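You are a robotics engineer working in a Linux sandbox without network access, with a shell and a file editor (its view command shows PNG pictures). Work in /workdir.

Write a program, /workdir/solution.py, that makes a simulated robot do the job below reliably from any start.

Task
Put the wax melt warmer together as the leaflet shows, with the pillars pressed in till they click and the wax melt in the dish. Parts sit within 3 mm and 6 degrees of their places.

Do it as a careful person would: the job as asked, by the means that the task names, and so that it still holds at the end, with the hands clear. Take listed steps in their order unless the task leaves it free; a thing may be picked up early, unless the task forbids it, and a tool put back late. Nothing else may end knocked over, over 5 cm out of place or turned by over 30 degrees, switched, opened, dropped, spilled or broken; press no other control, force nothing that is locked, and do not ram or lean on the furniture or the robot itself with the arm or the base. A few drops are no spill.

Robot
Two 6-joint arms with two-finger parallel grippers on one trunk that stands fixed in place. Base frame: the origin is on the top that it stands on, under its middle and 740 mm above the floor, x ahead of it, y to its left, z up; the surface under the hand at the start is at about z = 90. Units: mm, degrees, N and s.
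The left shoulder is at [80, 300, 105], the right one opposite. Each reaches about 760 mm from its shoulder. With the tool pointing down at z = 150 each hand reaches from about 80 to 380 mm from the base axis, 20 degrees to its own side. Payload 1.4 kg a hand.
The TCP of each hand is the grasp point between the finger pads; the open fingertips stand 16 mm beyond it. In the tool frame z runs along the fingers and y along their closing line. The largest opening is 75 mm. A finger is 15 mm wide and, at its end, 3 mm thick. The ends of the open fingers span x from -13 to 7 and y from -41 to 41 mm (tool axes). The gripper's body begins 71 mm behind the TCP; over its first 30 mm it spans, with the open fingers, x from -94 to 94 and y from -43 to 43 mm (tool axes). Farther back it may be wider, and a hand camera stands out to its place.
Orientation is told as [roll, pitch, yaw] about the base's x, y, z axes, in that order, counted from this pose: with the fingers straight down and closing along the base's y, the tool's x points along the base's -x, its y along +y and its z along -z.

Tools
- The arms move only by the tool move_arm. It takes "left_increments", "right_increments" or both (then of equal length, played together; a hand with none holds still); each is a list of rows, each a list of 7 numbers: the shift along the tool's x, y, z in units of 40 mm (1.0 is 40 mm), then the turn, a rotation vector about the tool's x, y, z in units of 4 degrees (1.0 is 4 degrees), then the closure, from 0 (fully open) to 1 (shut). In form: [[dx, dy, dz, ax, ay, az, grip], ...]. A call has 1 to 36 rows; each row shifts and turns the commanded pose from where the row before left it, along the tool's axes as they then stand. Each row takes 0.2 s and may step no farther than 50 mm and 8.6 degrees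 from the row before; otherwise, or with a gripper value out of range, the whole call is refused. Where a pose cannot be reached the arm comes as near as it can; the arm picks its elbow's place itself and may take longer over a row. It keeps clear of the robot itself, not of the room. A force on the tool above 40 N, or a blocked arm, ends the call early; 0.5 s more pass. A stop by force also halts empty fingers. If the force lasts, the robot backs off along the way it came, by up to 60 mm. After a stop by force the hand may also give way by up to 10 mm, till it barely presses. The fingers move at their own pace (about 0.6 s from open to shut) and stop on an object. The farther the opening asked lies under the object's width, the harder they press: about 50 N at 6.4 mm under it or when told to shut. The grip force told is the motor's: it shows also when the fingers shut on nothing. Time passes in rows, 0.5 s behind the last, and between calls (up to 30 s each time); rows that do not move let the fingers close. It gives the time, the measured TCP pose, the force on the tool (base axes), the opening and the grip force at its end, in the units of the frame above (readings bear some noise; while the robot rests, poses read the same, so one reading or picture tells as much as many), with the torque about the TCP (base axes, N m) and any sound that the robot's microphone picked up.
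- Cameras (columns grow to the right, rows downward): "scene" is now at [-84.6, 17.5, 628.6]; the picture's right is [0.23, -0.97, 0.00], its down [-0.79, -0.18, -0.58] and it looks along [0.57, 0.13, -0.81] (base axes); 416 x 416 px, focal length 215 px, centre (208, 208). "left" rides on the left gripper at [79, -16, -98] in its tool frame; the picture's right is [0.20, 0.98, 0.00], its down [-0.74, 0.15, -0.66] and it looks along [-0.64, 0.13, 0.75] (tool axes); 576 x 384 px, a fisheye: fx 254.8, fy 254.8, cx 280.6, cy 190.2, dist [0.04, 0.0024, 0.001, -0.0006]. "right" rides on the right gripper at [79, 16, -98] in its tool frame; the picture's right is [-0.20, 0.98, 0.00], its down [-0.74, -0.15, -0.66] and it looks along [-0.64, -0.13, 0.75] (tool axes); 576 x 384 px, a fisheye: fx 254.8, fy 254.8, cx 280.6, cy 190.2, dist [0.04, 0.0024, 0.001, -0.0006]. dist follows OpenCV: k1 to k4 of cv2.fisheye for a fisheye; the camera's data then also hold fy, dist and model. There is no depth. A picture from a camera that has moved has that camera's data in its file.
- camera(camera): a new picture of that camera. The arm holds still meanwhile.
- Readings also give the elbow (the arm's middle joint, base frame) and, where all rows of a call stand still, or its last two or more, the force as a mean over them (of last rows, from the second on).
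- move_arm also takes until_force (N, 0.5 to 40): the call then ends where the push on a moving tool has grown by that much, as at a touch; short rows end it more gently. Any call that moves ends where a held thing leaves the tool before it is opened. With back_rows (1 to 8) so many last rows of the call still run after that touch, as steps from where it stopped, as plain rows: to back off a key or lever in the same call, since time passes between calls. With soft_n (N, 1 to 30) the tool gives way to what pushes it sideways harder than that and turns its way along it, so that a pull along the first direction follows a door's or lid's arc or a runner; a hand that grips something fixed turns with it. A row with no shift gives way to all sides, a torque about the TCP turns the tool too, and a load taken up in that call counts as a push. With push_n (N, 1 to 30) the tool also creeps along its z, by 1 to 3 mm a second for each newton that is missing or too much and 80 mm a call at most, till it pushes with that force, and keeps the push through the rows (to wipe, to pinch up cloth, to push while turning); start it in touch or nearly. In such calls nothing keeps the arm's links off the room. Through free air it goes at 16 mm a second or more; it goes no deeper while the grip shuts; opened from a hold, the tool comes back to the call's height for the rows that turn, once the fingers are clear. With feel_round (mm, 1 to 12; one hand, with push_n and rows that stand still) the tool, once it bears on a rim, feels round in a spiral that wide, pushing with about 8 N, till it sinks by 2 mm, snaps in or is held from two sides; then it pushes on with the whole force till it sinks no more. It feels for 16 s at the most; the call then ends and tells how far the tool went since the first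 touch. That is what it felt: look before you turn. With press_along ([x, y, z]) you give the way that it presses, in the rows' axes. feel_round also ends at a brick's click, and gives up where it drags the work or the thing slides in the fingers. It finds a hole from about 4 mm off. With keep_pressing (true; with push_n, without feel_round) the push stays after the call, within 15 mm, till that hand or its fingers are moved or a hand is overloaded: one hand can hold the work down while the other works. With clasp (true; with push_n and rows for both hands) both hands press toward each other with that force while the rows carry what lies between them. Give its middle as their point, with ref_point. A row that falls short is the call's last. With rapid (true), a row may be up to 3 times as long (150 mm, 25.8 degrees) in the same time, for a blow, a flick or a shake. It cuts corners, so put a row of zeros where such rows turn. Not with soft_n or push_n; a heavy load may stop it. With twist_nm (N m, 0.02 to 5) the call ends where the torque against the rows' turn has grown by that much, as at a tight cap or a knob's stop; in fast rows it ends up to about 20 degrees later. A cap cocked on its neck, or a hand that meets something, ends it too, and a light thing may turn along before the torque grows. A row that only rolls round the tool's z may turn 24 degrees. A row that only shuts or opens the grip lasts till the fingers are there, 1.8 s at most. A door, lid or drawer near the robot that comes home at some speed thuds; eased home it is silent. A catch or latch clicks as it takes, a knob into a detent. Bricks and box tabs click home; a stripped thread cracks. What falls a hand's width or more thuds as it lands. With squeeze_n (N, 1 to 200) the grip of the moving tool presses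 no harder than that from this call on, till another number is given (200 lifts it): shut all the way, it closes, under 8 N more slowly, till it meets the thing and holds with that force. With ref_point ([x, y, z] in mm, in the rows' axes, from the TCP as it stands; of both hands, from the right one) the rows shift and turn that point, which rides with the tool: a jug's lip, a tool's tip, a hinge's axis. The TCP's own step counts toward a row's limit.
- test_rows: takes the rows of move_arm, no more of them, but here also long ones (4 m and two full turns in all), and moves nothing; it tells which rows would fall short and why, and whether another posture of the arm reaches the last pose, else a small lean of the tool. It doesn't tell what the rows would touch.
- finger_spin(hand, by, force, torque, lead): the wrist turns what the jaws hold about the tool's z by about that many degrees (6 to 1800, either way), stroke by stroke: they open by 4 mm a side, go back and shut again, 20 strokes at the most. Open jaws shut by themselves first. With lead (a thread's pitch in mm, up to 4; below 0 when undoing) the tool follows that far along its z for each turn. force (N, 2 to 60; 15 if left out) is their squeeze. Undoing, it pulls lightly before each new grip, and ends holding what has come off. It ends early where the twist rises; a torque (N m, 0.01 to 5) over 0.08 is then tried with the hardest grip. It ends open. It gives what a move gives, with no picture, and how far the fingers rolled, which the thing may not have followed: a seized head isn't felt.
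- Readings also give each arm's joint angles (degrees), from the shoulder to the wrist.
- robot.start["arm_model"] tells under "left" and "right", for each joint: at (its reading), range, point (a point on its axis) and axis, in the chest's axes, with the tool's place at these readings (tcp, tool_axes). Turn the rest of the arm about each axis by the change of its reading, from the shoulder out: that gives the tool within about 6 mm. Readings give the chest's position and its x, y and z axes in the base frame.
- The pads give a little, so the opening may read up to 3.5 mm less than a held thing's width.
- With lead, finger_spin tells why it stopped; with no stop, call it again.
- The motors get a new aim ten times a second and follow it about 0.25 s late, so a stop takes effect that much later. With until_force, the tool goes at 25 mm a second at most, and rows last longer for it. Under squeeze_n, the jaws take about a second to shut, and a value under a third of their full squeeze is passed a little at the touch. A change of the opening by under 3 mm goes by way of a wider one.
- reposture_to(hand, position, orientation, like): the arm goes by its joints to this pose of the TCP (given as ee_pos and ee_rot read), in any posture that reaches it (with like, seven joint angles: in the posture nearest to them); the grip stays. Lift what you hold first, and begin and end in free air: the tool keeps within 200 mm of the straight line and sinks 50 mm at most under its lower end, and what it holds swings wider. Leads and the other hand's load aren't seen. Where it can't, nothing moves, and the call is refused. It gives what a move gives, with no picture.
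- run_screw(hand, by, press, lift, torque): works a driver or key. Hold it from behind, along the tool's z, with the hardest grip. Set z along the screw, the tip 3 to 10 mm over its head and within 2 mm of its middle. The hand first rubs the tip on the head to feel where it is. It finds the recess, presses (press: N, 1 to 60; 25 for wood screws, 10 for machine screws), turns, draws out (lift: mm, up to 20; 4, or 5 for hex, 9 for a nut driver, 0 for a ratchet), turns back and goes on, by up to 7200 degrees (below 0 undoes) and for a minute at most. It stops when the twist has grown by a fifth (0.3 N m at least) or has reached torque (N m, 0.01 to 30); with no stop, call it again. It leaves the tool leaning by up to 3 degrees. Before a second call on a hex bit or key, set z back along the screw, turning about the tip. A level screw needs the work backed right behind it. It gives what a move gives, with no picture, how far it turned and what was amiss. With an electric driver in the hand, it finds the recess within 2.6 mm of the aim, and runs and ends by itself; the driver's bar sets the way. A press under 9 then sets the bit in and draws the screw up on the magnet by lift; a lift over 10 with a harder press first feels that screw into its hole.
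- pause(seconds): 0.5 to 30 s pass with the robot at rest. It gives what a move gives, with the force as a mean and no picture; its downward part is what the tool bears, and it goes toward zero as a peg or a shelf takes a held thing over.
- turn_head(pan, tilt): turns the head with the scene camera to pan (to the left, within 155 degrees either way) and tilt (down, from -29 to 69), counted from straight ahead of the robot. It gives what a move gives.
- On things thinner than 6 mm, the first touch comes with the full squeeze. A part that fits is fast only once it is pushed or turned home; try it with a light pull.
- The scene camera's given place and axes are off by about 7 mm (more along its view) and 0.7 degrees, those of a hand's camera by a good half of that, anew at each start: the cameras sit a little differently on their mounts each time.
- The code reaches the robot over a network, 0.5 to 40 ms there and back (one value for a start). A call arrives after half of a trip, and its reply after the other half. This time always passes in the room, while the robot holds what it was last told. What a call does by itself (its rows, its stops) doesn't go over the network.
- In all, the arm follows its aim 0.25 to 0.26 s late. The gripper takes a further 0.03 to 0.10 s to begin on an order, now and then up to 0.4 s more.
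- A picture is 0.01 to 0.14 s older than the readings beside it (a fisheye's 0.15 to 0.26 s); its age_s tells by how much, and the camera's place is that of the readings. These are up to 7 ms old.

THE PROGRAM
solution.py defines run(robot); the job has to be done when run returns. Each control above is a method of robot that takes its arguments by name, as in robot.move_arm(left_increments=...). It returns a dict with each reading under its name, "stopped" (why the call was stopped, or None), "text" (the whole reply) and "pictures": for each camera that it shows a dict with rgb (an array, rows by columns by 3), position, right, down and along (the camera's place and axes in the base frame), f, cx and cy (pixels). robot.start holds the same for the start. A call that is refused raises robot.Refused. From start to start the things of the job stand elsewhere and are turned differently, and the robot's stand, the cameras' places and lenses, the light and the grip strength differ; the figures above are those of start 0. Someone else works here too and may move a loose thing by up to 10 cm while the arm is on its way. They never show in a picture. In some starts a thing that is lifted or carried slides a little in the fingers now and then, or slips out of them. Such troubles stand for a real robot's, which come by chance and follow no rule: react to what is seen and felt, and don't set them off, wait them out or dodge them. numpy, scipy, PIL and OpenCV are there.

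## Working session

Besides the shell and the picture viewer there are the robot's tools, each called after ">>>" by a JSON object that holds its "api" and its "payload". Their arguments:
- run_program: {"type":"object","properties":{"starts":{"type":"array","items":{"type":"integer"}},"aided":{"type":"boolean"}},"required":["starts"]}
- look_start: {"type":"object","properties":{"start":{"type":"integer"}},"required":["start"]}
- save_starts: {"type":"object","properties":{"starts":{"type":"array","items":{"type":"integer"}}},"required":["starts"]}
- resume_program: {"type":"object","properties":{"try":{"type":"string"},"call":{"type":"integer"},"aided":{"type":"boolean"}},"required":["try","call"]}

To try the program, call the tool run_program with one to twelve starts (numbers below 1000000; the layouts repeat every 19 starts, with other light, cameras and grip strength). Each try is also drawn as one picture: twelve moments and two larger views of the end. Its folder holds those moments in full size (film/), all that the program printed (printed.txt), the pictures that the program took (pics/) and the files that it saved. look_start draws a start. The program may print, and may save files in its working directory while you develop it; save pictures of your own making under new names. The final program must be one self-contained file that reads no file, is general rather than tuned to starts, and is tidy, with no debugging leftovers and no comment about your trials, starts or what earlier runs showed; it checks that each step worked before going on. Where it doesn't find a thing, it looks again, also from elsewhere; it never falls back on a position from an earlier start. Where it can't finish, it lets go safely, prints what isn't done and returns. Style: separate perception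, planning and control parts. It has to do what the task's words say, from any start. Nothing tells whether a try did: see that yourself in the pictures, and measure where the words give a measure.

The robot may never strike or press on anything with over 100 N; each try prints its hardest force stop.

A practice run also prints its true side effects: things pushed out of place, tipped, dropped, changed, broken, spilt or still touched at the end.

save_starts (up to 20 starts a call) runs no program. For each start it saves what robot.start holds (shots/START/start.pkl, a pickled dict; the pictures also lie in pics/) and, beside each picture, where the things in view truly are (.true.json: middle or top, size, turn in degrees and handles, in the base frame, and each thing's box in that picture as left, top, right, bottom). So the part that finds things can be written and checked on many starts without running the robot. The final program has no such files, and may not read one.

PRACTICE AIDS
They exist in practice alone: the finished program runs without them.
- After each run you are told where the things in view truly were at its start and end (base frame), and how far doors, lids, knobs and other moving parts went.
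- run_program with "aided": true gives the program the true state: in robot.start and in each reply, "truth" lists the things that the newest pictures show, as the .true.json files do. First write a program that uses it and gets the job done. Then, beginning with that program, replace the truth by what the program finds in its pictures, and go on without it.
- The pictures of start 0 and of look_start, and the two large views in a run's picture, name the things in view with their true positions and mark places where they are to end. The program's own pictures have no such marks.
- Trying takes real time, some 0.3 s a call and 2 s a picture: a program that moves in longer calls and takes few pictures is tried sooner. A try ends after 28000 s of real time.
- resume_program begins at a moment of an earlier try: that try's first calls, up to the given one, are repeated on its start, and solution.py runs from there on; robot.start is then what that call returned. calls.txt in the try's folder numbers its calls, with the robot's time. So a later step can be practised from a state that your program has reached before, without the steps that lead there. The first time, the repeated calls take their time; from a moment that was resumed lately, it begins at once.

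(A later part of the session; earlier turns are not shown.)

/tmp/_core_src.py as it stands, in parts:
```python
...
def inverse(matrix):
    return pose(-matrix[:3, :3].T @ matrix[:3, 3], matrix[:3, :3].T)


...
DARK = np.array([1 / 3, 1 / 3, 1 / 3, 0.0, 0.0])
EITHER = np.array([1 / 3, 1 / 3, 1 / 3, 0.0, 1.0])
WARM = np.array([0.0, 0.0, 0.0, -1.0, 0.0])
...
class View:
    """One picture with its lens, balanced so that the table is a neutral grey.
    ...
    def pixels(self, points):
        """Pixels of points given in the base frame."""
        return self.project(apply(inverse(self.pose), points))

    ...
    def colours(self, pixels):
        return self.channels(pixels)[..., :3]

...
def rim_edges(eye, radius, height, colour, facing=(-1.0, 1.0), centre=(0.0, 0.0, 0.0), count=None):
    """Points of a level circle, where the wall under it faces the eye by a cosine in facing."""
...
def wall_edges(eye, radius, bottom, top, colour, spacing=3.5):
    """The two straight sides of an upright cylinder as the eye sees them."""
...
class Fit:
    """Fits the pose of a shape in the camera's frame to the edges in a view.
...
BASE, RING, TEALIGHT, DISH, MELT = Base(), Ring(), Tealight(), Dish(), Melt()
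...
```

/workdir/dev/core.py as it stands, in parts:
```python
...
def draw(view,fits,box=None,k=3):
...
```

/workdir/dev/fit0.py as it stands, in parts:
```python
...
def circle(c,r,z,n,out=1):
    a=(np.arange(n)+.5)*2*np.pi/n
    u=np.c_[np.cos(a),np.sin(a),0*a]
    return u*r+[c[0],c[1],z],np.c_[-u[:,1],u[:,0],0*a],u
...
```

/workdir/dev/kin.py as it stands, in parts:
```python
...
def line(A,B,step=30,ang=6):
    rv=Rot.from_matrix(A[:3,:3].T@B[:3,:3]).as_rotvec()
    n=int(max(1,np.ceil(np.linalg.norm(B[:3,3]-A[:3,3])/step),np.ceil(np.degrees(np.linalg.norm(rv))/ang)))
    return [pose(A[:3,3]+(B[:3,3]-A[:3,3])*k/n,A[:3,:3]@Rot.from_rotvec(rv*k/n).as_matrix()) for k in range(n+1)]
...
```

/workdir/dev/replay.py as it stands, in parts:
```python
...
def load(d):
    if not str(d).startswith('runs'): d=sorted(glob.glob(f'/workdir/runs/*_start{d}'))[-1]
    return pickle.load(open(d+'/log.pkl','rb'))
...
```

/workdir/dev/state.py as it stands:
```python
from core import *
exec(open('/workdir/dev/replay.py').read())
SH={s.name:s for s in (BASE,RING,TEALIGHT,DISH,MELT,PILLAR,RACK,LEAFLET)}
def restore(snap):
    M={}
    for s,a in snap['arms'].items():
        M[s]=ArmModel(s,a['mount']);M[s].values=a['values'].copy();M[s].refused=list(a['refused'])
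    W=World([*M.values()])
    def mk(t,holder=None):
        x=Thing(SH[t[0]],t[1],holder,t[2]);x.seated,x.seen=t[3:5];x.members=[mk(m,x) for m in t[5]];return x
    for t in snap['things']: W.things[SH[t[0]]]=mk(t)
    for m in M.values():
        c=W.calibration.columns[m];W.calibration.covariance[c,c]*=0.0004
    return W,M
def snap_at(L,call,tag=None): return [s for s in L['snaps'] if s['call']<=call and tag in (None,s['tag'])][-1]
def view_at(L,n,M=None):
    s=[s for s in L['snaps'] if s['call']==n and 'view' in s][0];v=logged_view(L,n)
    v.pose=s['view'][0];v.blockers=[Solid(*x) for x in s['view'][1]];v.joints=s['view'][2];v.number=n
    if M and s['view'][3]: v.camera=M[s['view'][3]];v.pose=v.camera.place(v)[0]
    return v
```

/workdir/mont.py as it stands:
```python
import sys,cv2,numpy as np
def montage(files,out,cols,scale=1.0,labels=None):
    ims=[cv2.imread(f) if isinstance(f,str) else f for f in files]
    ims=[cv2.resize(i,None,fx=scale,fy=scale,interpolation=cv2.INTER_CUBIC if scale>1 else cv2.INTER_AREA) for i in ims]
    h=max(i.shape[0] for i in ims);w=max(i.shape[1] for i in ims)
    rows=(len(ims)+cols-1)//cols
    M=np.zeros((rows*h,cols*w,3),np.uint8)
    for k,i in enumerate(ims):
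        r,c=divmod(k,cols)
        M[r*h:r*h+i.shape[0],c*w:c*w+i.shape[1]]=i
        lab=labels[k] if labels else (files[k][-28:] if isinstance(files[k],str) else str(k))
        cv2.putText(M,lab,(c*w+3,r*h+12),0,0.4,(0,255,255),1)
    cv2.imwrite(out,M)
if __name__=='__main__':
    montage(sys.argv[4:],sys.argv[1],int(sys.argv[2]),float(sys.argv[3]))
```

```bash
cd /workdir; for d in 017_start19 017_start29 018_start101 018_start105 018_start107 018_start19 018_start29; do echo "--- $d"; grep -B14 -m1 "slipped out" runs/$d/dev.txt | grep -v "sight\|held\|picture" | sed 's/  */ /g' | cut -c1-150 | tail -8; done; echo; grep -A200 "INJECT melt" runs/022_start227/dev.txt | sed 's/  */ /g' | grep -B6 -A2 "was stopped" | cut -c1-330 | head -40
```

```text
--- 017_start19
 how [-34. 10. -1.]
#170 move_arm left n=5 t=233.3 [308.7, 61.0, 35.3] F [0.0, 0.5, 1.1] w 50.2 0.0 
#173 move_arm left n=2 t=235.4 [308.6, 60.4, 22.8] F [0.6, 1.1, 0.8] w 50.2 0.1 
#176 move_arm left n=2 t=237.8 {'squeeze_n': 45.0} [308.2, 60.6, 22.8] F [-0.2, 0.0, 1.4] w 30.3 49.6 
#177 move_arm left n=3 t=238.9 [308.3, 60.8, 35.9] F [0.8, 1.0, -1.9] w 30.3 49.6 
== put left dish ring
!! TROUBLE the dish ring slipped out of the fingers
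--- 017_start29
 how [14. 30. 1.]
#180 move_arm left n=5 t=241.0 [407.0, -64.1, 47.3] F [-1.0, 0.5, 0.5] w 75.1 0.0 
#183 move_arm left n=2 t=243.1 [410.8, -61.5, 34.7] F [0.1, -2.5, 0.4] w 75.1 0.1 
#186 move_arm left n=2 t=246.0 {'squeeze_n': 22.0} [410.8, -62.1, 33.6] F [0.3, -1.0, -0.2] w 57.8 21.8 
#187 move_arm left n=3 t=247.1 [411.0, -60.9, 48.5] F [0.3, 0.6, -1.6] w 57.8 22.3 
== put left melt dish
!! TROUBLE the melt dish slipped out of the fingers
--- 018_start101
 how [53. 35. 1.]
#140 move_arm right n=5 t=223.1 [390.0, 170.7, 105.8] F [-3.6, -6.8, -2.4] w 40.0 0.1 
#143 move_arm right n=2 t=226.5 [394.6, 178.0, 97.0] F [4.5, 5.1, 1.8] w 40.0 0.2 
#146 move_arm right n=2 t=230.9 {'squeeze_n': 60.0} [393.7, 178.5, 96.1] F [0.0, 0.3, 0.2] w 14.0 51.9 
#147 move_arm right n=4 t=232.5 [391.6, 177.7, 117.0] F [-4.5, -6.1, -3.8] w 14.0 52.1 
== put right brass pillar
!! TROUBLE the brass pillar slipped out of the fingers
--- 018_start105
 how [-54. 5. -1.]
#155 move_arm left n=5 t=233.5 [124.8, 3.2, 34.2] F [0.2, 0.2, 0.7] w 50.2 0.0 
#158 move_arm left n=2 t=237.5 [125.3, 2.0, 21.9] F [0.1, -2.7, 0.6] w 50.2 0.1 
#161 move_arm left n=2 t=241.8 {'squeeze_n': 45.0} [125.5, 2.1, 21.8] F [-0.8, 0.3, 0.1] w 31.2 42.7 
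#162 move_arm left n=3 t=243.2 [126.0, 2.1, 36.2] F [0.6, 0.2, -3.2] w 31.2 43.4 
== put left dish ring
!! TROUBLE the dish ring slipped out of the fingers
--- 018_start107
== take left dish ring dish ring
#153 move_arm left n=1 t=220.5 [274.6, 335.2, 131.7] F [0.8, 0.6, -0.1] w 49.9 0.0 
#154 move_arm left n=16 t=225.2 [218.1, 142.9, 60.7] F [-0.1, 0.2, 1.6] w 49.9 0.0 
 how [-21. 15. -1.]
#157 move_arm left n=5 t=228.9 [227.3, 139.6, 28.3] F [-0.5, 0.1, 0.5] w 49.9 0.1 
#160 move_arm left n=2 t=232.2 [229.6, 138.6, 17.3] F [-0.2, -0.3, 0.5] w 49.9 0.0 
#163 move_arm left n=2 t=235.6 {'squeeze_n': 45.0} [229.1, 138.3, 16.9] F [0.4, -0.1, 0.1] w 30.9 44.9 
!! TROUBLE the dish ring slipped out of the fingers
--- 018_start19
 how [-8. 10. 1.]
#96 move_arm left n=5 t=169.9 [486.9, 236.5, 104.4] F [2.4, -0.5, 2.0] w 40.1 0.1 
#99 move_arm left n=2 t=172.8 [491.9, 236.2, 93.1] F [-2.9, 0.0, -0.8] w 40.1 0.0 
#102 move_arm left n=2 t=176.0 {'squeeze_n': 60.0} [491.8, 236.3, 92.6] F [2.9, 0.5, 1.1] w 14.1 50.7 
#103 move_arm left n=4 t=177.6 [492.9, 237.1, 112.7] F [-5.6, 0.9, -2.8] w 14.1 49.9 
== put left brass pillar
!! TROUBLE the brass pillar slipped out of the fingers
--- 018_start29
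 how [37. 10. 1.]
#212 move_arm left n=5 t=346.9 [236.2, 375.1, 36.1] F [0.7, -0.7, 0.4] w 51.9 0.0 
#215 move_arm left n=2 t=350.8 [236.3, 376.2, 24.5] F [0.2, -0.6, -0.1] w 51.9 0.1 
#218 move_arm left n=2 t=356.1 {'squeeze_n': 12.0} [235.9, 375.9, 23.8] F [0.8, 0.2, 0.1] w 28.0 14.4 
#219 move_arm left n=3 t=357.6 [237.1, 376.3, 39.6] F [0.4, 0.4, -2.0] w 28.0 13.6 
== put left wax melt
!! TROUBLE the wax melt slipped out of the fingers

#324 picture right
 held melt dish ok sh 0.64 n 43 sur 1.5 [-0.16 -0.3 0.23 0.23 0.67 -0.05]
 TRUTH {'name': 'melt dish', 'centre': [330.0, 85.0, 29.0], 'size': [58.0, 58.0, 32.0], 'yaw': 74.0, 'tilt': 1, 'foot_top_z': [12.0, 45.0]}
== lay_down right melt dish
#325 move_arm right n=36 t=511.9 [305.1, -139.1, 94.3] F [-2.5, 1.0, -1.2] w 53.4 20.2 
#326 move_arm right n=2 t=513.4 [304.8, -138.5, 93.3] F [-3.3, -0.7, 5.0] w 53.4 20.5 stopped in row 2 (right hand): the force on the tool passed its limit at 46 N (the readings are {'stops so far': '1, the hardest at 46 N'}
!! TROUBLE the right arm was stopped: stopped in row 2 (right hand): the force on the tool passed its limit at 46 N (the readings are from after the stop); the commanded pose is now the measured one
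== survey
#327 move_arm right n=5 t=515.0 [304.5, -138.6, 115.3] F [1.0, 0.5, -2.6] w 53.4 20.4 {'stops so far': '1, the hardest at 46 N'}
--
 sight #353 wax melt BAD sh 0.00 n 0 sur 0.0 
 sight #347 wax melt ok sh 1.00 n 48 sur 0.4 [253.45 346.96 -0.86] yaw -139.1 tilt 0.0
 sight #332 wax melt ok sh 1.00 n 33 sur 0.5 [253.77 346.81 -0.93] yaw -139.1 tilt 0.0
== fit_part melt dish
== lay_down right melt dish
#354 move_arm right n=32 t=562.6 [299.5, -207.0, 114.7] F [0.8, 0.4, 1.0] w 53.4 20.5 stopped in row 31 (right hand): the force on the tool passed its limit at 40 N (the readings ar {'stops so far': '2, the hardest at 46 N'}
!! TROUBLE the right arm was stopped: stopped in row 31 (right hand): the force on the tool passed its limit at 40 N (the readings are from after the stop); the commanded pose is now the measured one
== survey
#355 move_arm right n=5 t=564.1 [298.4, -207.6, 138.9] F [0.4, 0.2, -2.2] w 53.4 19.7 {'stops so far': '2, the hardest at 46 N'}
```

```bash
cd /workdir; cat > t29.py <<'E'
import sys,pickle,glob,numpy as np
for d in '017_start19 017_start29 018_start101 018_start105 018_start107 018_start19 018_start29 022_start227'.split():
    L=pickle.load(open(f'runs/{d}/log.pkl','rb'));C=L['calls'];t0=None
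    for i,c in enumerate(C):
        r=c[2]
        if c[0]=='move_arm' and 'squeeze_n' in c[1]:
            side='left' if 'left_increments' in c[1] else 'right';t0=r['time_s'];p0=r[side+'_ee_pos'];w=r[side+'_gripper_width']
        elif t0 and side+'_gripper_width' in r:
            if r[side+'_gripper_width']>w+3: t0=None
            elif r[side+'_gripper_width']<w-4:
                print(d,i,c[0],len(c[1].get(side+'_increments',[])),'dt',round(r['time_s']-t0,1),p0,r[side+'_ee_pos'],str(r['stopped'])[:110],r.get('heard'));t0=None
E
python3 t29.py; python3 - <<'E'
import pickle
L=pickle.load(open('/workdir/runs/022_start227/log.pkl','rb'));C=L['calls']
for i in (325,326,354):
    r=C[i][2];print({k:v for k,v in r.items() if k.startswith('right') or k in('stopped',)})
E
```

```text
017_start19 180 move_arm 25 dt 5.5 [308.2, 60.6, 22.8] [276.3, 94.5, 177.6] stopped in row 11 (left hand): the held thing left the tool; the commanded pose is now the measured one thud
017_start29 190 move_arm 14 dt 4.7 [410.8, -62.1, 33.6] [343.1, 57.3, 150.4] stopped in row 9 (left hand): the held thing left the tool; the commanded pose is now the measured one None
018_start101 150 move_arm 31 dt 9.2 [393.7, 178.5, 96.1] [347.2, 113.9, 155.9] stopped in row 7 (right hand): the held thing left the tool; the commanded pose is now the measured one None
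018_start105 165 move_arm 21 dt 12.2 [125.5, 2.1, 21.8] [191.4, 150.2, 167.1] stopped in row 17 (left hand): the held thing left the tool; the commanded pose is now the measured one thud
018_start107 164 move_arm 3 dt 2.6 [229.1, 138.3, 16.9] [229.6, 138.8, 32.6] stopped in row 3 (left hand): the held thing left the tool; the commanded pose is now the measured one None
018_start19 106 move_arm 28 dt 8.5 [491.8, 236.3, 92.6] [214.5, 209.5, 241.8] stopped in row 18 (left hand): the held thing left the tool; the commanded pose is now the measured one thud
018_start29 222 move_arm 25 dt 9.7 [235.9, 375.9, 23.8] [247.7, 350.6, 200.3] stopped in row 12 (left hand): the held thing left the tool; the commanded pose is now the measured one thud
018_start29 263 move_arm 22 dt 7.8 [247.9, 381.5, 24.3] [254.1, 254.0, 199.5] stopped in row 18 (left hand): the held thing left the tool; the commanded pose is now the measured one thud
022_start227 510 move_arm 12 dt 335.9 [334.5, 113.9, 32.6] [242.6, -223.4, 189.2] stopped in row 8 (right hand): the held thing left the tool; the commanded pose is now the measured one thud
{'stopped': None, 'right_ee_pos': [305.1, -139.1, 94.3], 'right_ee_rot': [5.1, 40.2, -51.2], 'right_force': [-2.5, 1.0, -1.2], 'right_wrist_torque': [-0.04, -0.01, 0.03], 'right_gripper_width': 53.4, 'right_gripper_force': 20.2, 'right_joint angles': [7.5, 20.5, 0.0, 104.1, 74.1, 53.5, 54.3], 'right_elbow': [172.5, -286.1, 350.8], "right joints allow a turn about the tool's z of": [60.0, -180.0]}
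{'stopped': 'stopped in row 2 (right hand): the force on the tool passed its limit at 46 N (the readings are from after the stop); the commanded pose is now the measured one', 'right_ee_pos': [304.8, -138.5, 93.3], 'right_ee_rot': [7.2, 41.3, -49.5], 'right_force': [-3.3, -0.7, 5.0], 'right_wrist_torque': [-0.59, -0.61, -0.05], 'right_gripper_width': 53.4, 'right_gripper_force': 20.5, 'right_joint angles': [7.1, 20.7, 0.0, 104.9, 73.3, 52.0, 52.8], 'right_elbow': [172.2, -286.4, 354.1], "right joints allow a turn about the tool's z of": [60.0, -180.0]}
{'stopped': 'stopped in row 31 (right hand): the force on the tool passed its limit at 40 N (the readings are from after the stop); the commanded pose is now the measured one', 'right_ee_pos': [299.5, -207.0, 114.7], 'right_ee_rot': [3.6, 41.2, -98.0], 'right_force': [0.8, 0.4, 1.0], 'right_wrist_torque': [-0.18, 0.05, -0.01], 'right_gripper_width': 53.4, 'right_gripper_force': 20.5, 'right_joint angles': [-12.6, -9.9, 0.0, 132.3, 57.0, 48.6, 86.9], 'right_elbow': [33.9, -295.3, 365.0], "right joints allow a turn about the tool's z of": [30.0, -220.0]}
```

View /workdir/runs/022_start227/film.png

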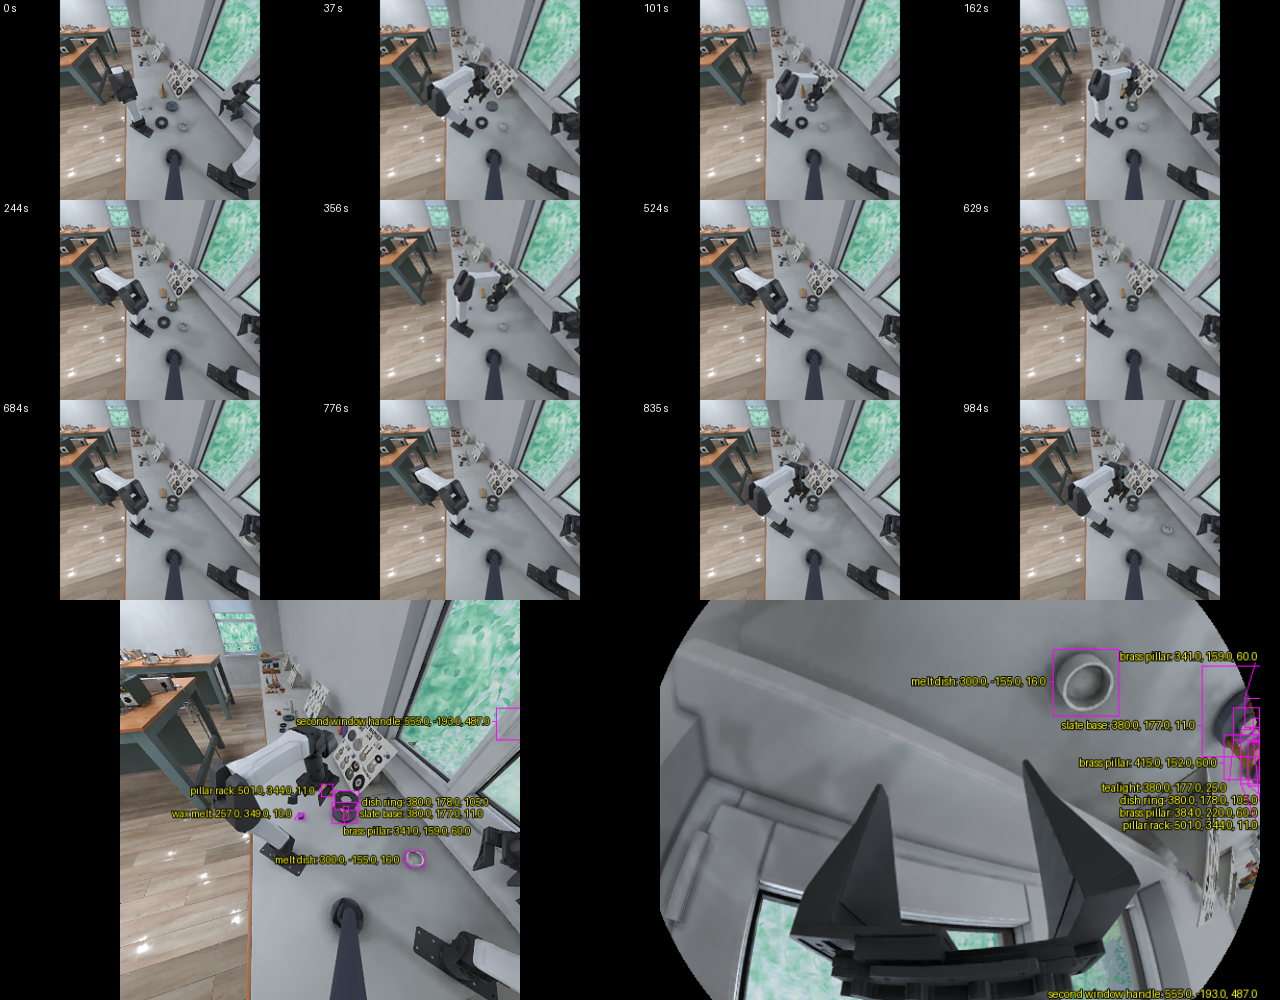

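```bash
cd /workdir; python3 - <<'E'
import json,glob
for s in range(19):
    o={}
    for f in glob.glob(f'shots/{s}/pics/*.true.json'):
        T=json.load(open(f));T=T if isinstance(T,list) else T.get('things',T)
        for t in T: o[t['name']]=t
    print(s,[(k,v.get('centre') or v.get('top'),v.get('yaw')) for k,v in o.items() if not any(w in k for w in('pillar','dish','tealight','melt','slate'))])
E
cat lay.py | head -30
```

```text
0 [('warmer leaflet', [672.0, 183.0, 133.0], -135.0), ('second window handle', [555.0, -263.0, 487.0], None)]
1 [('warmer leaflet', [635.0, 183.0, 133.0], -149.0)]
2 []
3 [('second window handle', [590.0, -228.0, 487.0], None)]
4 [('warmer leaflet', [701.0, 136.0, 133.0], -136.0), ('second window handle', [555.0, -263.0, 487.0], None)]
5 [('warmer leaflet', [660.0, 108.0, 133.0], -141.0), ('second window handle', [590.0, -228.0, 487.0], None)]
6 [('warmer leaflet', [617.0, 309.0, 133.0], -89.0)]
7 [('second window handle', [555.0, -193.0, 487.0], None)]
8 [('warmer leaflet', [635.0, 109.0, 133.0], -136.0), ('second window handle', [555.0, -263.0, 487.0], None)]
9 [('warmer leaflet', [714.0, 158.0, 133.0], -137.0), ('second window handle', [590.0, -228.0, 487.0], None)]
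10 [('warmer leaflet', [655.0, 88.0, 133.0], -139.0)]
11 [('warmer leaflet', [594.0, 269.0, 133.0], -94.0)]
12 [('second window handle', [555.0, -193.0, 487.0], None)]
13 [('warmer leaflet', [640.0, 258.0, 133.0], -134.0), ('second window handle', [555.0, -263.0, 487.0], None)]
14 [('warmer leaflet', [628.0, 229.0, 133.0], -137.0), ('second window handle', [555.0, -193.0, 487.0], None)]
15 [('warmer leaflet', [632.0, 118.0, 133.0], -135.0), ('second window handle', [520.0, -228.0, 487.0], None)]
16 [('warmer leaflet', [718.0, 129.0, 133.0], -134.0), ('second window handle', [555.0, -263.0, 487.0], None)]
17 [('warmer leaflet', [551.0, 236.0, 133.0], -92.0)]
18 []
import pickle,json,glob,numpy as np
def layout(i):
    th={}
    for f in glob.glob(f'/workdir/shots/{i}/pics/*.true.json'):
        for t in json.load(open(f))['things']:
            th[(t['name'],tuple(t['centre']))]=t
    return [t for k,t in sorted(th.items())]
if __name__=='__main__':
  for i in range(19):
    L=layout(i);o=''
    for n in ['slate base','tealight','brass pillar','dish ring','melt dish','wax melt']:
        for t in L:
            if t['name']==n:
                c=np.array(t['centre'][:2])
                o+=f" {n.split()[-1][:4]} {np.linalg.norm(c-[60,300]):3.0f}/{np.linalg.norm(c-[60,-300]):3.0f}"
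    print(f'{i:2}',o)
  print('max z of tcp for pitch, radius')
  for th in [0,5,10,15,20,25,30,35,40,45,50,60]:
    t=np.radians(th);row=[]
    for r in range(120,700,40):
        zs=[]
        for z in range(10,400,2):
            x=r-20-(240.3*np.sin(t)-44*np.cos(t));h=z-105+240.3*np.cos(t)+44*np.sin(t)
            d=np.hypot(x,h);L2=np.hypot(245,60)
            if d>264+L2-4: continue
            a=np.arccos((d*d-264**2-L2**2)/(2*264*L2))
            q3=np.degrees(a)+13.76
            q2=90-np.degrees(np.arctan2(h,x)+np.arctan2(L2*np.sin(a),264+L2*np.cos(a)))
            q4=180-th-q2-q3
            if q4<86 and q3<173 and q2>-86: zs.append(z)
```

```bash
cd /workdir; cat dev/core.py dev/data.py; cat > t30.py <<'E'
import sys;sys.path.insert(0,'dev')
from core import *
import pickle
ims=[]
for s in (0,3,7,15):
    st=pickle.load(open(f'shots/{s}/start.pkl','rb'));v=View(st['pictures']['scene'])
    xs=np.arange(900,-200,-2.0);ys=np.arange(800,-600,-2.0)
    G=np.stack(np.meshgrid(xs,ys,0,indexing='ij'),-1)[:,:,0]
    im=np.clip(v.colours(v.pixels(G)),0,255).astype(np.uint8)[...,::-1].copy()
    for d in (400,450,500,550):
        p=[(d/2**.5+t,-d/2**.5+t) for t in (-300,500)]
        q=[(int((800-y)/2),int((900-x)/2)) for x,y in p];cv2.line(im,q[0],q[1],(0,0,255),1)
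    for x in range(0,900,100):
        for y in range(-500,800,100): cv2.circle(im,((800-y)//2,(900-x)//2),2 if (x,y)!=(0,0) else 5,(255,0,0),-1)
    ims.append(im)
cv2.imwrite('v/top.png',np.vstack([np.hstack(ims[:2]),np.hstack(ims[2:])]))
E
python3 t30.py
```

```text
import glob,pickle,os,sys
import numpy as np
np.set_printoptions(precision=2,suppress=True,linewidth=200)
_src='\n'.join(open(f).read() for f in sorted(glob.glob('/workdir/src/*.py')))
open('/tmp/_core_src.py','w').write(_src)
exec(compile(_src,'/tmp/_core_src.py','exec'))
sys.path.insert(0,'/workdir')
from mont import montage
def told(r,side): return pose(r[side+'_ee_pos'],Rotation.from_euler('xyz',r[side+'_ee_rot'],degrees=True).as_matrix()@POINTING_DOWN)
def draw(view,fits,box=None,k=3):
    im=cv2.resize(np.clip(view.image[...,:3],0,255).astype(np.uint8)[...,::-1],None,fx=k,fy=k,interpolation=cv2.INTER_CUBIC)
    allp=[]
    for f in fits:
        if not hasattr(f,'rows'): continue
        px=view.project(apply(f.pose,f.rows[:,:3]));allp.append(px)
        for p,m in zip(px,f.matched): cv2.circle(im,tuple(((p+.5)*k-.5).round().astype(int)),1,(0,255,0) if m else (0,0,255),-1)
    if box:
        c=(np.vstack(allp).min(0)+np.vstack(allp).max(0))/2 if allp else np.array([288,130])
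        x0,y0=np.clip(c-box/2,0,[view.image.shape[1]-box,view.image.shape[0]-box]).astype(int)
        im=im[y0*k:(y0+box)*k,x0*k:(x0+box)*k]
    return im
import glob,pickle,numpy as np
def survey(i):
    f=glob.glob(f'/workdir/runs/00[89]_start{i}/log.pkl')[0]
    L=[e for e in pickle.load(open(f,'rb')) if e['kind']=='pic']
    T={}
    for e in L:
        for t in e['truth'] or []:
            if 'centre' in t: T[(t['name'],tuple(t['centre']))]=t
    return L,list(T.values())
```

View /workdir/v/top.png

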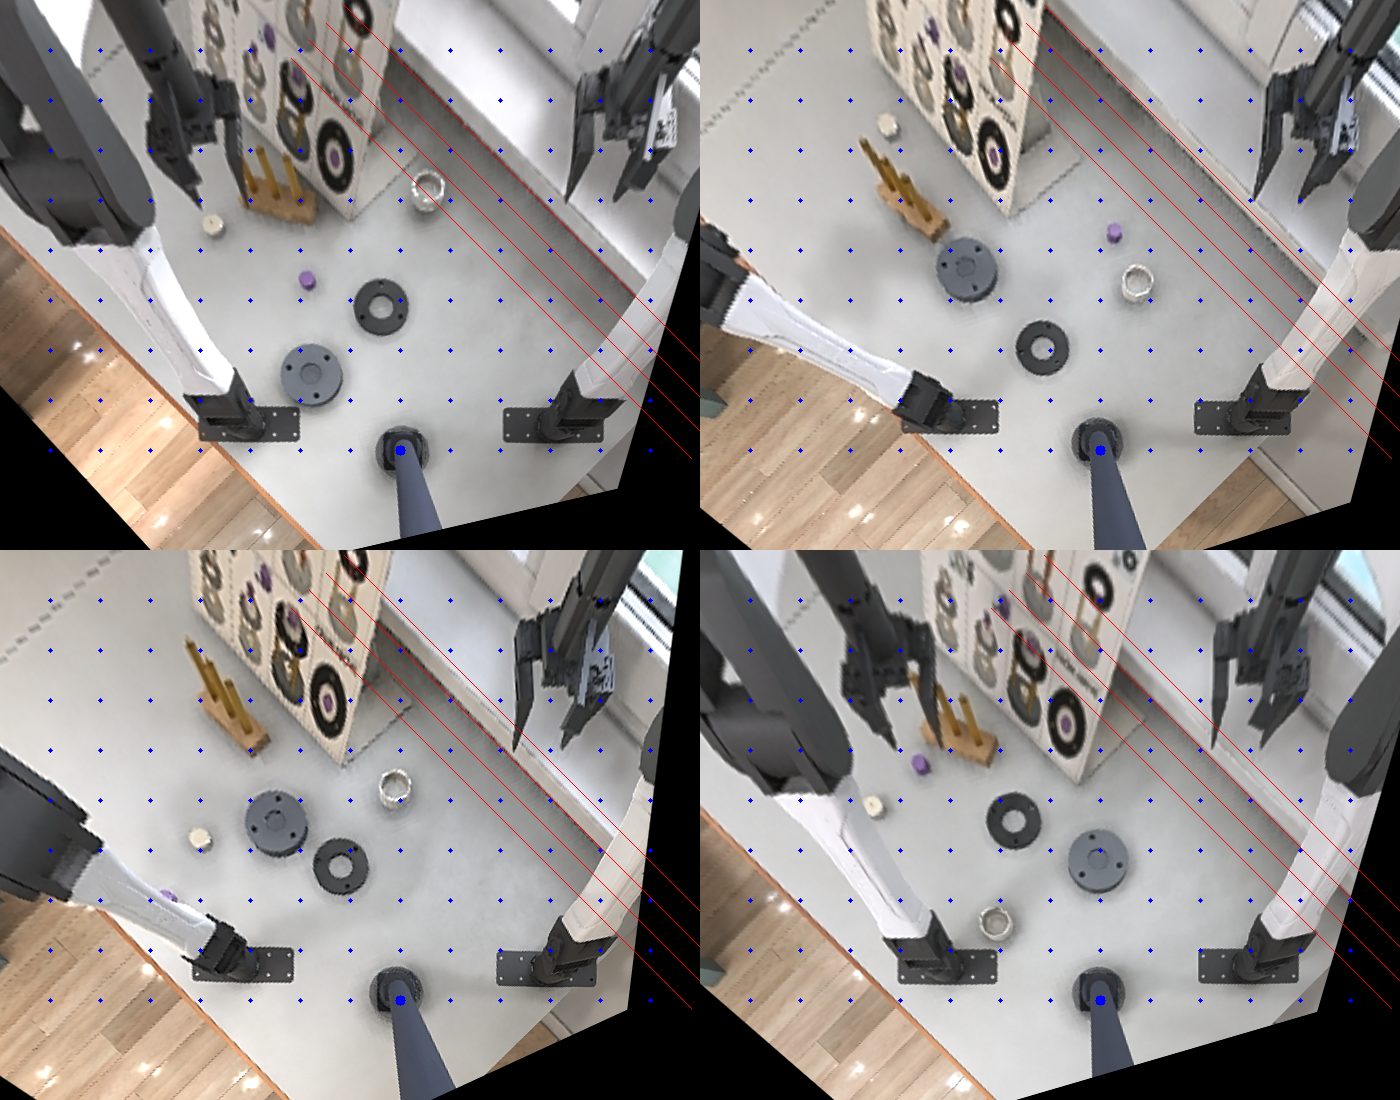

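```bash
cd /workdir; for s in 225 228 222; do echo $s; grep -A900 "INJECT melt" runs/022_start$s/dev.txt | sed 's/  */ /g' | grep "sight.*melt dish\|held melt\|TRUTH\|^== [lt]" | cut -c1-150 | head -24; done; rm -f v/sv.png; python3 sv.py 224 384,387,390,393 288 110 170 150 4 plain
```

```text
225
 TRUTH {'name': 'melt dish', 'centre': [274.0, 87.0, 16.0], 'size': [58.0, 58.0, 32.0], 'yaw': 3.0, 'tilt': 180, 'foot_top_z': [0.0, 32.0]}
== lose melt dish
== take right melt dish melt dish
 sight #334 melt dish ok sh 0.86 n 62 sur 1.2 mid [268.4 89.8 16. ] axis [-0. -0. -1.]
 sight #337 melt dish ok sh 0.75 n 57 sur 2.5 mid [270.2 88. 16.2] axis [-0. 0. -1.]
 sight #340 melt dish ok sh 0.77 n 58 sur 2.2 mid [270.2 87.5 16.2] axis [-0. 0. -1.]
 held melt dish ok sh 0.79 n 59 sur 2.0 [ 0.76 -0.09 -0.88 -0.06 0.04 0.09]
 TRUTH {'name': 'melt dish', 'centre': [273.0, 85.0, 28.0], 'size': [58.0, 58.0, 32.0], 'yaw': 3.0, 'tilt': 179, 'foot_top_z': [12.0, 45.0]}
== lay_down right melt dish
 held melt dish ok sh 0.84 n 63 sur 1.9 [ 0.62 -0.26 -0.7 0.04 0.03 0.08]
 TRUTH {'name': 'melt dish', 'centre': [298.0, -138.0, 58.0], 'size': [58.0, 58.0, 32.0], 'yaw': -137.0, 'tilt': 104, 'foot_top_z': [15.0, 101.0]}
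 TRUTH {'name': 'melt dish', 'centre': [251.0, -297.0, 180.0], 'size': [58.0, 58.0, 32.0], 'yaw': -63.0, 'tilt': 151, 'foot_top_z': [146.0, 213.0]}
 held melt dish ok sh 0.84 n 63 sur 1.8 [ 0.37 -0.39 -0.22 -0.02 0.06 0.18]
 TRUTH {'name': 'melt dish', 'centre': [186.0, -155.0, 177.0], 'size': [58.0, 58.0, 32.0], 'yaw': -13.0, 'tilt': 151, 'foot_top_z': [144.0, 210.0]}
 held melt dish ok sh 0.76 n 57 sur 1.9 [ 0.68 -0.18 -0.8 0.01 -0.07 0.06]
 TRUTH {'name': 'melt dish', 'centre': [250.0, -263.0, 180.0], 'size': [58.0, 58.0, 32.0], 'yaw': -53.0, 'tilt': 152, 'foot_top_z': [147.0, 213.0]}
== lay_down right melt dish
 held melt dish ok sh 0.84 n 63 sur 1.7 [ 0.5 -0.27 -0.6 0.04 -0.02 0.08]
 TRUTH {'name': 'melt dish', 'centre': [327.0, -176.0, 57.0], 'size': [58.0, 58.0, 32.0], 'yaw': 177.0, 'tilt': 103, 'foot_top_z': [14.0, 99.0]}
 TRUTH {'name': 'melt dish', 'centre': [253.0, -298.0, 178.0], 'size': [58.0, 58.0, 32.0], 'yaw': -63.0, 'tilt': 152, 'foot_top_z': [145.0, 211.0]}
 held melt dish ok sh 0.83 n 62 sur 1.8 [ 0.25 -0.41 -0.15 -0.04 -0.03 0.2 ]
 TRUTH {'name': 'melt dish', 'centre': [184.0, -154.0, 178.0], 'size': [58.0, 58.0, 32.0], 'yaw': -13.0, 'tilt': 152, 'foot_top_z': [145.0, 211.0]}
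 held melt dish ok sh 0.77 n 58 sur 1.9 [ 0.6 -0.19 -0.82 0.07 0.03 0.01]
 TRUTH {'name': 'melt dish', 'centre': [249.0, -265.0, 179.0], 'size': [58.0, 58.0, 32.0], 'yaw': -53.0, 'tilt': 152, 'foot_top_z': [146.0, 212.0]}
228
 TRUTH {'name': 'melt dish', 'centre': [299.0, 4.0, 16.0], 'size': [58.0, 58.0, 32.0], 'yaw': -13.0, 'tilt': 180, 'foot_top_z': [0.0, 32.0]}
== take right melt dish melt dish
 sight #304 melt dish BAD sh 0.53 n 37 sur 0.7 
== lose melt dish
== take right melt dish melt dish
 sight #345 melt dish BAD sh 0.53 n 39 sur 1.0 
== lose melt dish
== take right melt dish melt dish
 sight #386 melt dish ok sh 0.60 n 43 sur 0.0 mid [296.1 6.7 13.5] axis [-0.03 0.02 -1. ]
 sight #389 melt dish ok sh 0.65 n 47 sur 0.6 mid [296.5 6.7 14. ] axis [-0.04 0.03 -1. ]
 sight #392 melt dish ok sh 0.69 n 50 sur 3.1 mid [296.1 7.6 13.4] axis [-0.04 0.01 -1. ]
 sight #395 melt dish ok sh 0.70 n 49 sur 1.4 mid [293.1 4.9 16.2] axis [-0. -0. -1.]
 held melt dish ok sh 0.81 n 57 sur 3.4 [ 1.52 -0.12 0.1 0.89 0.25 -0.63]
 TRUTH {'name': 'melt dish', 'centre': [297.0, 2.0, 29.0], 'size': [58.0, 58.0, 32.0], 'yaw': -13.0, 'tilt': 179, 'foot_top_z': [13.0, 45.0]}
== lay_down right melt dish
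 held melt dish ok sh 0.76 n 53 sur 4.7 [ 1.76 -0.28 -0.37 1.38 0.7 -0.98]
 TRUTH {'name': 'melt dish', 'centre': [297.0, -141.0, 58.0], 'size': [58.0, 58.0, 32.0], 'yaw': -138.0, 'tilt': 104, 'foot_top_z': [16.0, 99.0]}
 TRUTH {'name': 'melt dish', 'centre': [245.0, -298.0, 183.0], 'size': [58.0, 58.0, 32.0], 'yaw': -68.0, 'tilt': 156, 'foot_top_z': [153.0, 214.0]}
 TRUTH {'name': 'melt dish', 'centre': [245.0, -298.0, 184.0], 'size': [58.0, 58.0, 32.0], 'yaw': -68.0, 'tilt': 156, 'foot_top_z': [153.0, 214.0]}
 held melt dish ok sh 0.79 n 55 sur 4.0 [ 1.38 -0.19 0.4 1.23 0.45 -0.87]
 TRUTH {'name': 'melt dish', 'centre': [180.0, -157.0, 182.0], 'size': [58.0, 58.0, 32.0], 'yaw': -17.0, 'tilt': 156, 'foot_top_z': [151.0, 212.0]}
 held melt dish ok sh 0.79 n 55 sur 4.2 [ 1.72 -0.3 -0.2 1.09 0.81 -0.78]
 TRUTH {'name': 'melt dish', 'centre': [246.0, -265.0, 183.0], 'size': [58.0, 58.0, 32.0], 'yaw': -56.0, 'tilt': 156, 'foot_top_z': [154.0, 213.0]}
== lay_down right melt dish
222
 TRUTH {'name': 'melt dish', 'centre': [274.0, 296.0, 125.0], 'size': [58.0, 58.0, 32.0], 'yaw': -16.0, 'tilt': 0, 'foot_top_z': [109.0, 141.0]}
== take left melt dish melt dish
 sight #295 melt dish ok sh 0.70 n 21 sur 4.7 mid [459. 274.9 16.1] axis [ 0. 0. -1.]
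== lose melt dish
== take left melt dish melt dish
 sight #358 melt dish ok sh 0.86 n 38 sur 0.5 mid [265.2 294.9 135.4] axis [ 0.49 0.53 -0.69]
 sight #362 melt dish ok sh 0.90 n 45 sur 1.8 mid [265.6 294.9 134.5] axis [ 0.49 0.57 -0.66]
 sight #365 melt dish ok sh 0.59 n 43 sur 1.5 mid [265.6 295.1 135.2] axis [ 0.46 0.59 -0.66]
 sight #368 melt dish ok sh 0.56 n 39 sur 1.6 mid [266.2 295.8 135.2] axis [ 0.46 0.59 -0.67]
 held melt dish BAD sh 0.56 n 25 sur 3.8 [ 0. 0. -0. 0. 0. 0.]
 TRUTH {'name': 'melt dish', 'centre': [274.0, 296.0, 140.0], 'size': [58.0, 58.0, 32.0], 'yaw': -16.0, 'tilt': 0, 'foot_top_z': [124.0, 156.0]}
== lay_down left melt dish
 held melt dish ok sh 0.58 n 42 sur 1.5 [ 0.45 -0.12 -0.66 -0.1 0.24 -0.13]
 TRUTH {'name': 'melt dish', 'centre': [226.0, 65.0, 52.0], 'size': [58.0, 58.0, 32.0], 'yaw': -126.0, 'tilt': 29, 'foot_top_z': [19.0, 84.0]}
 TRUTH {'name': 'melt dish', 'centre': [250.0, 40.0, 16.0], 'size': [58.0, 58.0, 32.0], 'yaw': -135.0, 'tilt': 0, 'foot_top_z': [0.0, 32.0]}
 sight #382 melt dish BAD sh 0.48 n 27 sur 0.3 
 sight #382 melt dish ok sh 0.85 n 60 sur 0.5 mid [250. 39.5 15.7] axis [-0. 0. -1.]
== take left melt dish melt dish
 sight #386 melt dish ok sh 0.88 n 61 sur 0.6 mid [249.9 39.6 15.7] axis [-0. 0. -1.]
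 sight #389 melt dish ok sh 0.74 n 53 sur 1.0 mid [249.1 39.6 16.1] axis [-0. 0. -1.]
 sight #392 melt dish ok sh 0.61 n 43 sur 1.9 mid [248.9 40.7 16.4] axis [ 0. -0. -1.]
 held melt dish ok sh 0.63 n 45 sur 1.8 [ 0.38 0.09 -0.36 -0.62 -0.05 0.41]
 TRUTH {'name': 'melt dish', 'centre': [250.0, 42.0, 29.0], 'size': [58.0, 58.0, 32.0], 'yaw': -135.0, 'tilt': 0, 'foot_top_z': [13.0, 45.0]}
== lay_down left melt dish
(1200, 1360, 3)
```

View /workdir/v/sv.png

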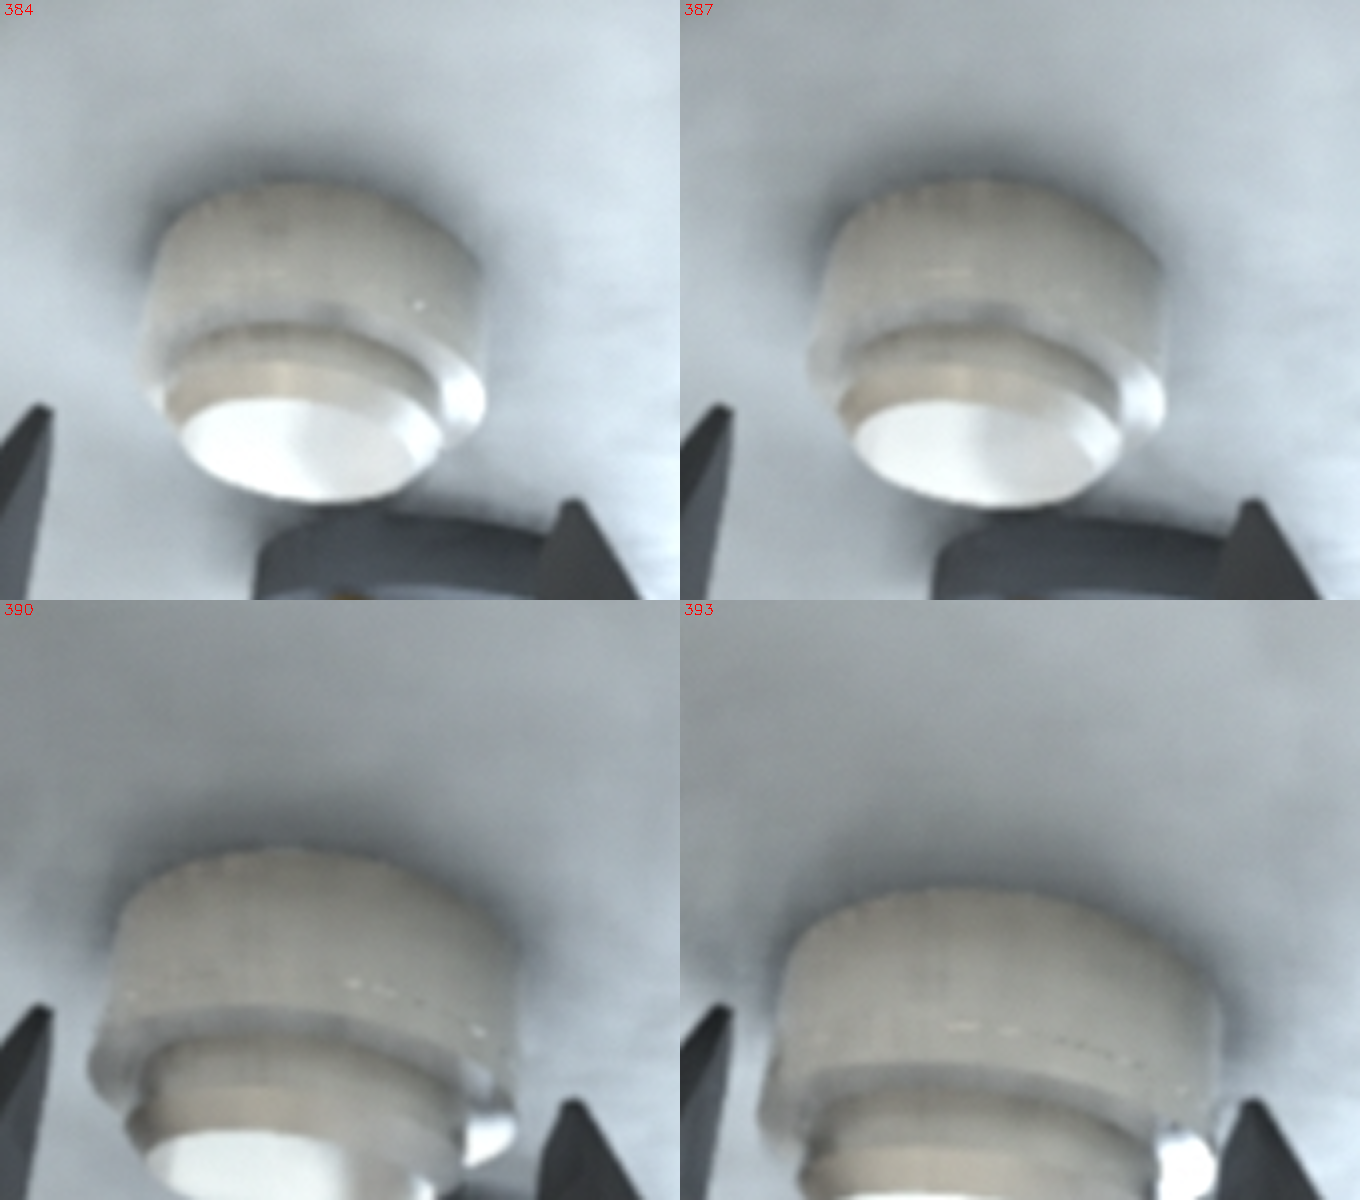

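```bash
cd /workdir; cat dev/replay.py; cat > t31.py <<'E'
import sys;sys.path.insert(0,'dev')
from state import *
cases=[('224',(384,387,390)),('225',(334,337,340)),('228',(386,389,392,395))]
V=[]
for s,ns in cases:
    L=load(s)
    W,M=restore(snap_at(L,ns[-1]+1,'look'))
    for n in ns:
        sn=[x for x in L['snaps'] if x['call']>n and x['tag']=='look'][0];W,M=restore(sn)
        if DISH not in W.things: continue
        v=view_at(L,n,M);V.append((v,inverse(v.pose)@W.things[DISH].pose))
def model(r0,r1,zc,col):
    def f(where):
        eye=inverse(where)[:3,3]
        rows=[rim_edges(eye,r0,0.0,-DARK),rim_edges(eye,r1,10.6,DARK,(0.15,1.0)),rim_edges(eye,29.2,31.8,col,(0.15,1.0)),wall_edges(eye,29.2,12,31,col,2.0),wall_edges(eye,r1,zc,10,EITHER,1.5)]
        return np.vstack(rows)
    return f
for col,cn in ((EITHER,'either'),(2*WARM,'warm')):
  for r0 in (19,19.5,20,20.5,21,21.5,22):
    o=[]
    for r1 in (23.5,24,24.5):
        F=[Fit(v,model(r0,r1,4,col),w,np.diag([4,4,4,1,1,.1])**2,tolerance=0.8) for v,w in V]
        o.append(np.mean([f.share for f in F]))
    print(cn,r0,np.array(o))
F=[Fit(v,model(20.5,24,4,2*WARM),w,np.diag([4,4,4,1,1,.1])**2,tolerance=0.8) for v,w in V]
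ims=[draw(v,[f],150,3) for (v,w),f in zip(V,F)][:6]
cv2.imwrite('v/t.png',np.vstack([np.hstack(ims[:3]),np.hstack(ims[3:6])]))
E
OMP_NUM_THREADS=1 python3 t31.py
```

```text
"""helpers to load logged pictures"""
def load(d):
    if not str(d).startswith('runs'): d=sorted(glob.glob(f'/workdir/runs/*_start{d}'))[-1]
    return pickle.load(open(d+'/log.pkl','rb'))
def logged_view(L,n):
    p=dict(list(L['calls'][n][2]['pictures'].values())[0]);p['rgb']=cv2.imdecode(p['rgb'],1);return View(p)
either 19 [0.68 0.66 0.64]
either 19.5 [0.66 0.64 0.62]
either 20 [0.63 0.6  0.59]
either 20.5 [0.58 0.57 0.56]
either 21 [0.54 0.54 0.53]
either 21.5 [0.5  0.5  0.51]
either 22 [0.49 0.46 0.49]
warm 19 [0.57 0.53 0.52]
warm 19.5 [0.57 0.54 0.51]
warm 20 [0.53 0.5  0.5 ]
warm 20.5 [0.47 0.48 0.49]
warm 21 [0.42 0.45 0.45]
warm 21.5 [0.43 0.37 0.4 ]
warm 22 [0.44 0.38 0.35]
```

View /workdir/v/t.png

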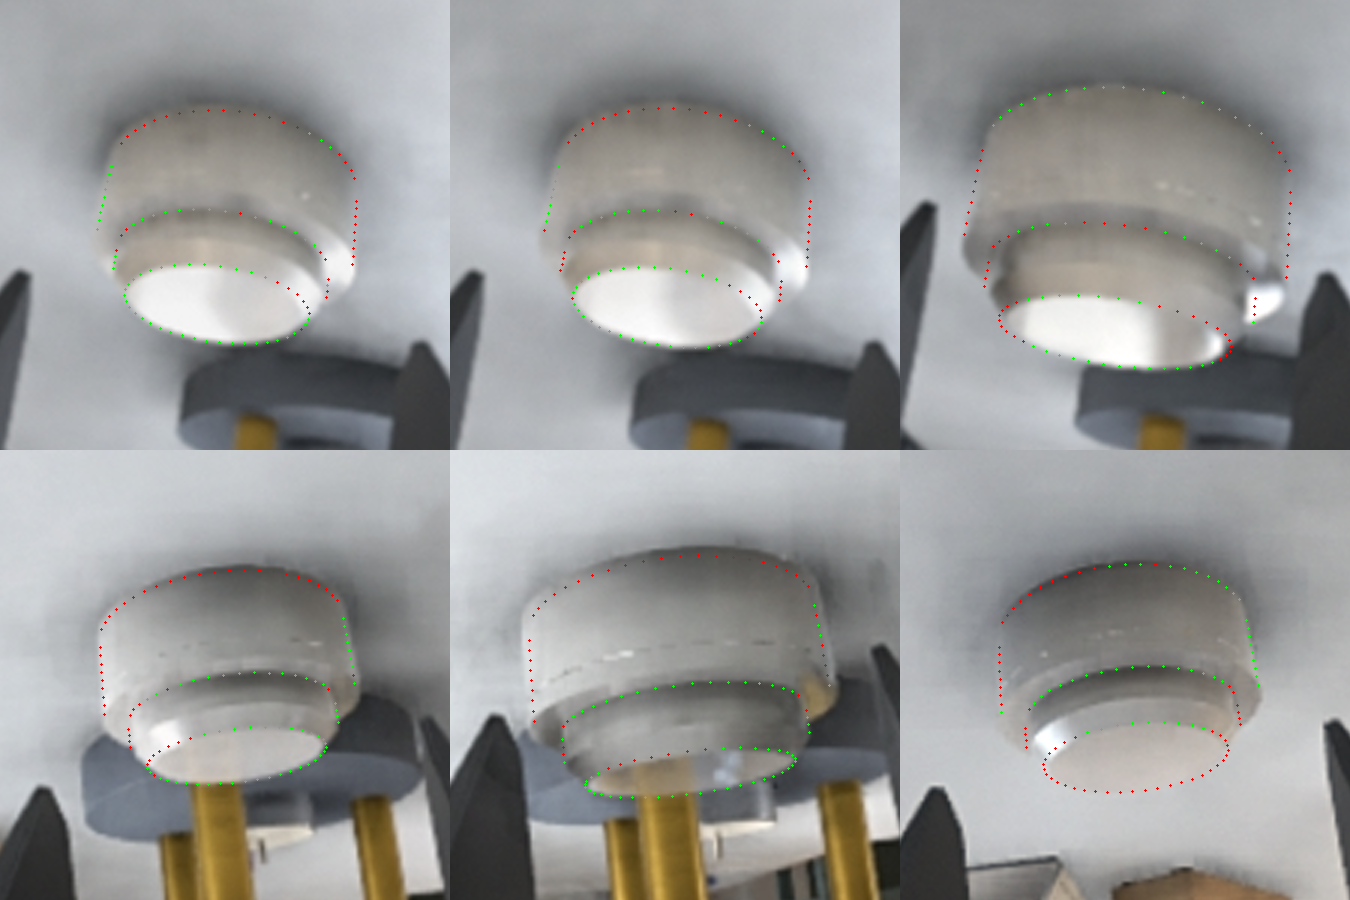

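```bash
cd /workdir; python3 - <<'E'
s=open('t31.py').read()
s=s[:s.index('def model')]+'''
def model(p):
    r0,z0,r1,z1,r2,z2,r3,zc=p
    def f(where):
        eye=inverse(where)[:3,3]
        rows=[rim_edges(eye,r0,z0,-DARK,(0.1,1.0)),rim_edges(eye,r0,z0,EITHER,(-1,-0.1)),rim_edges(eye,r1,z1,DARK,(0.15,1.0),count=64),rim_edges(eye,r2,z2,EITHER,(0.15,1.0)),wall_edges(eye,r3,12,30,EITHER,2.0)]
        return np.vstack(rows)
    return f
def sc(p):
    F=[Fit(v,model(p),w,np.diag([4,4,1,.3,.3,.1])**2,tolerance=1.0) for v,w in V]
    return np.mean([np.mean(np.exp(-(f.error/0.7)**2)*f.matched) for f in F]),F
p=np.array([19.2,0,23.3,10.3,29.2,31.8,29.2,4.]);b=sc(p)[0]
for it in range(3):
    for k in (0,1,2,3,4,5,6):
        for d in (0.4,-0.4):
            while True:
                q=p.copy();q[k]+=d/(1+it*.5);c=sc(q)[0]
                if c>b: p,b=q,c
                else: break
    print(p,b)
F=sc(p)[1];print([round(f.share,2) for f in F])
ims=[draw(v,[f],150,3) for (v,w),f in zip(V,F)][:6]
cv2.imwrite('v/t.png',np.vstack([np.hstack(ims[:3]),np.hstack(ims[3:6])]))
'''
open('t31.py','w').write(s)
E
OMP_NUM_THREADS=1 python3 t31.py
```

```text
[19.2 -1.2 23.3 10.7 29.2 31.8 29.6  4. ] 0.6478776386253704
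[19.2  -1.2  23.03 10.7  29.2  31.8  29.6   4.  ] 0.6494457758531912
[19.4  -1.   22.83 10.9  29.4  31.8  29.6   4.  ] 0.6579452726299603
[0.82, 0.8, 0.69, 0.87, 0.9, 0.74, 0.83, 0.7]
```

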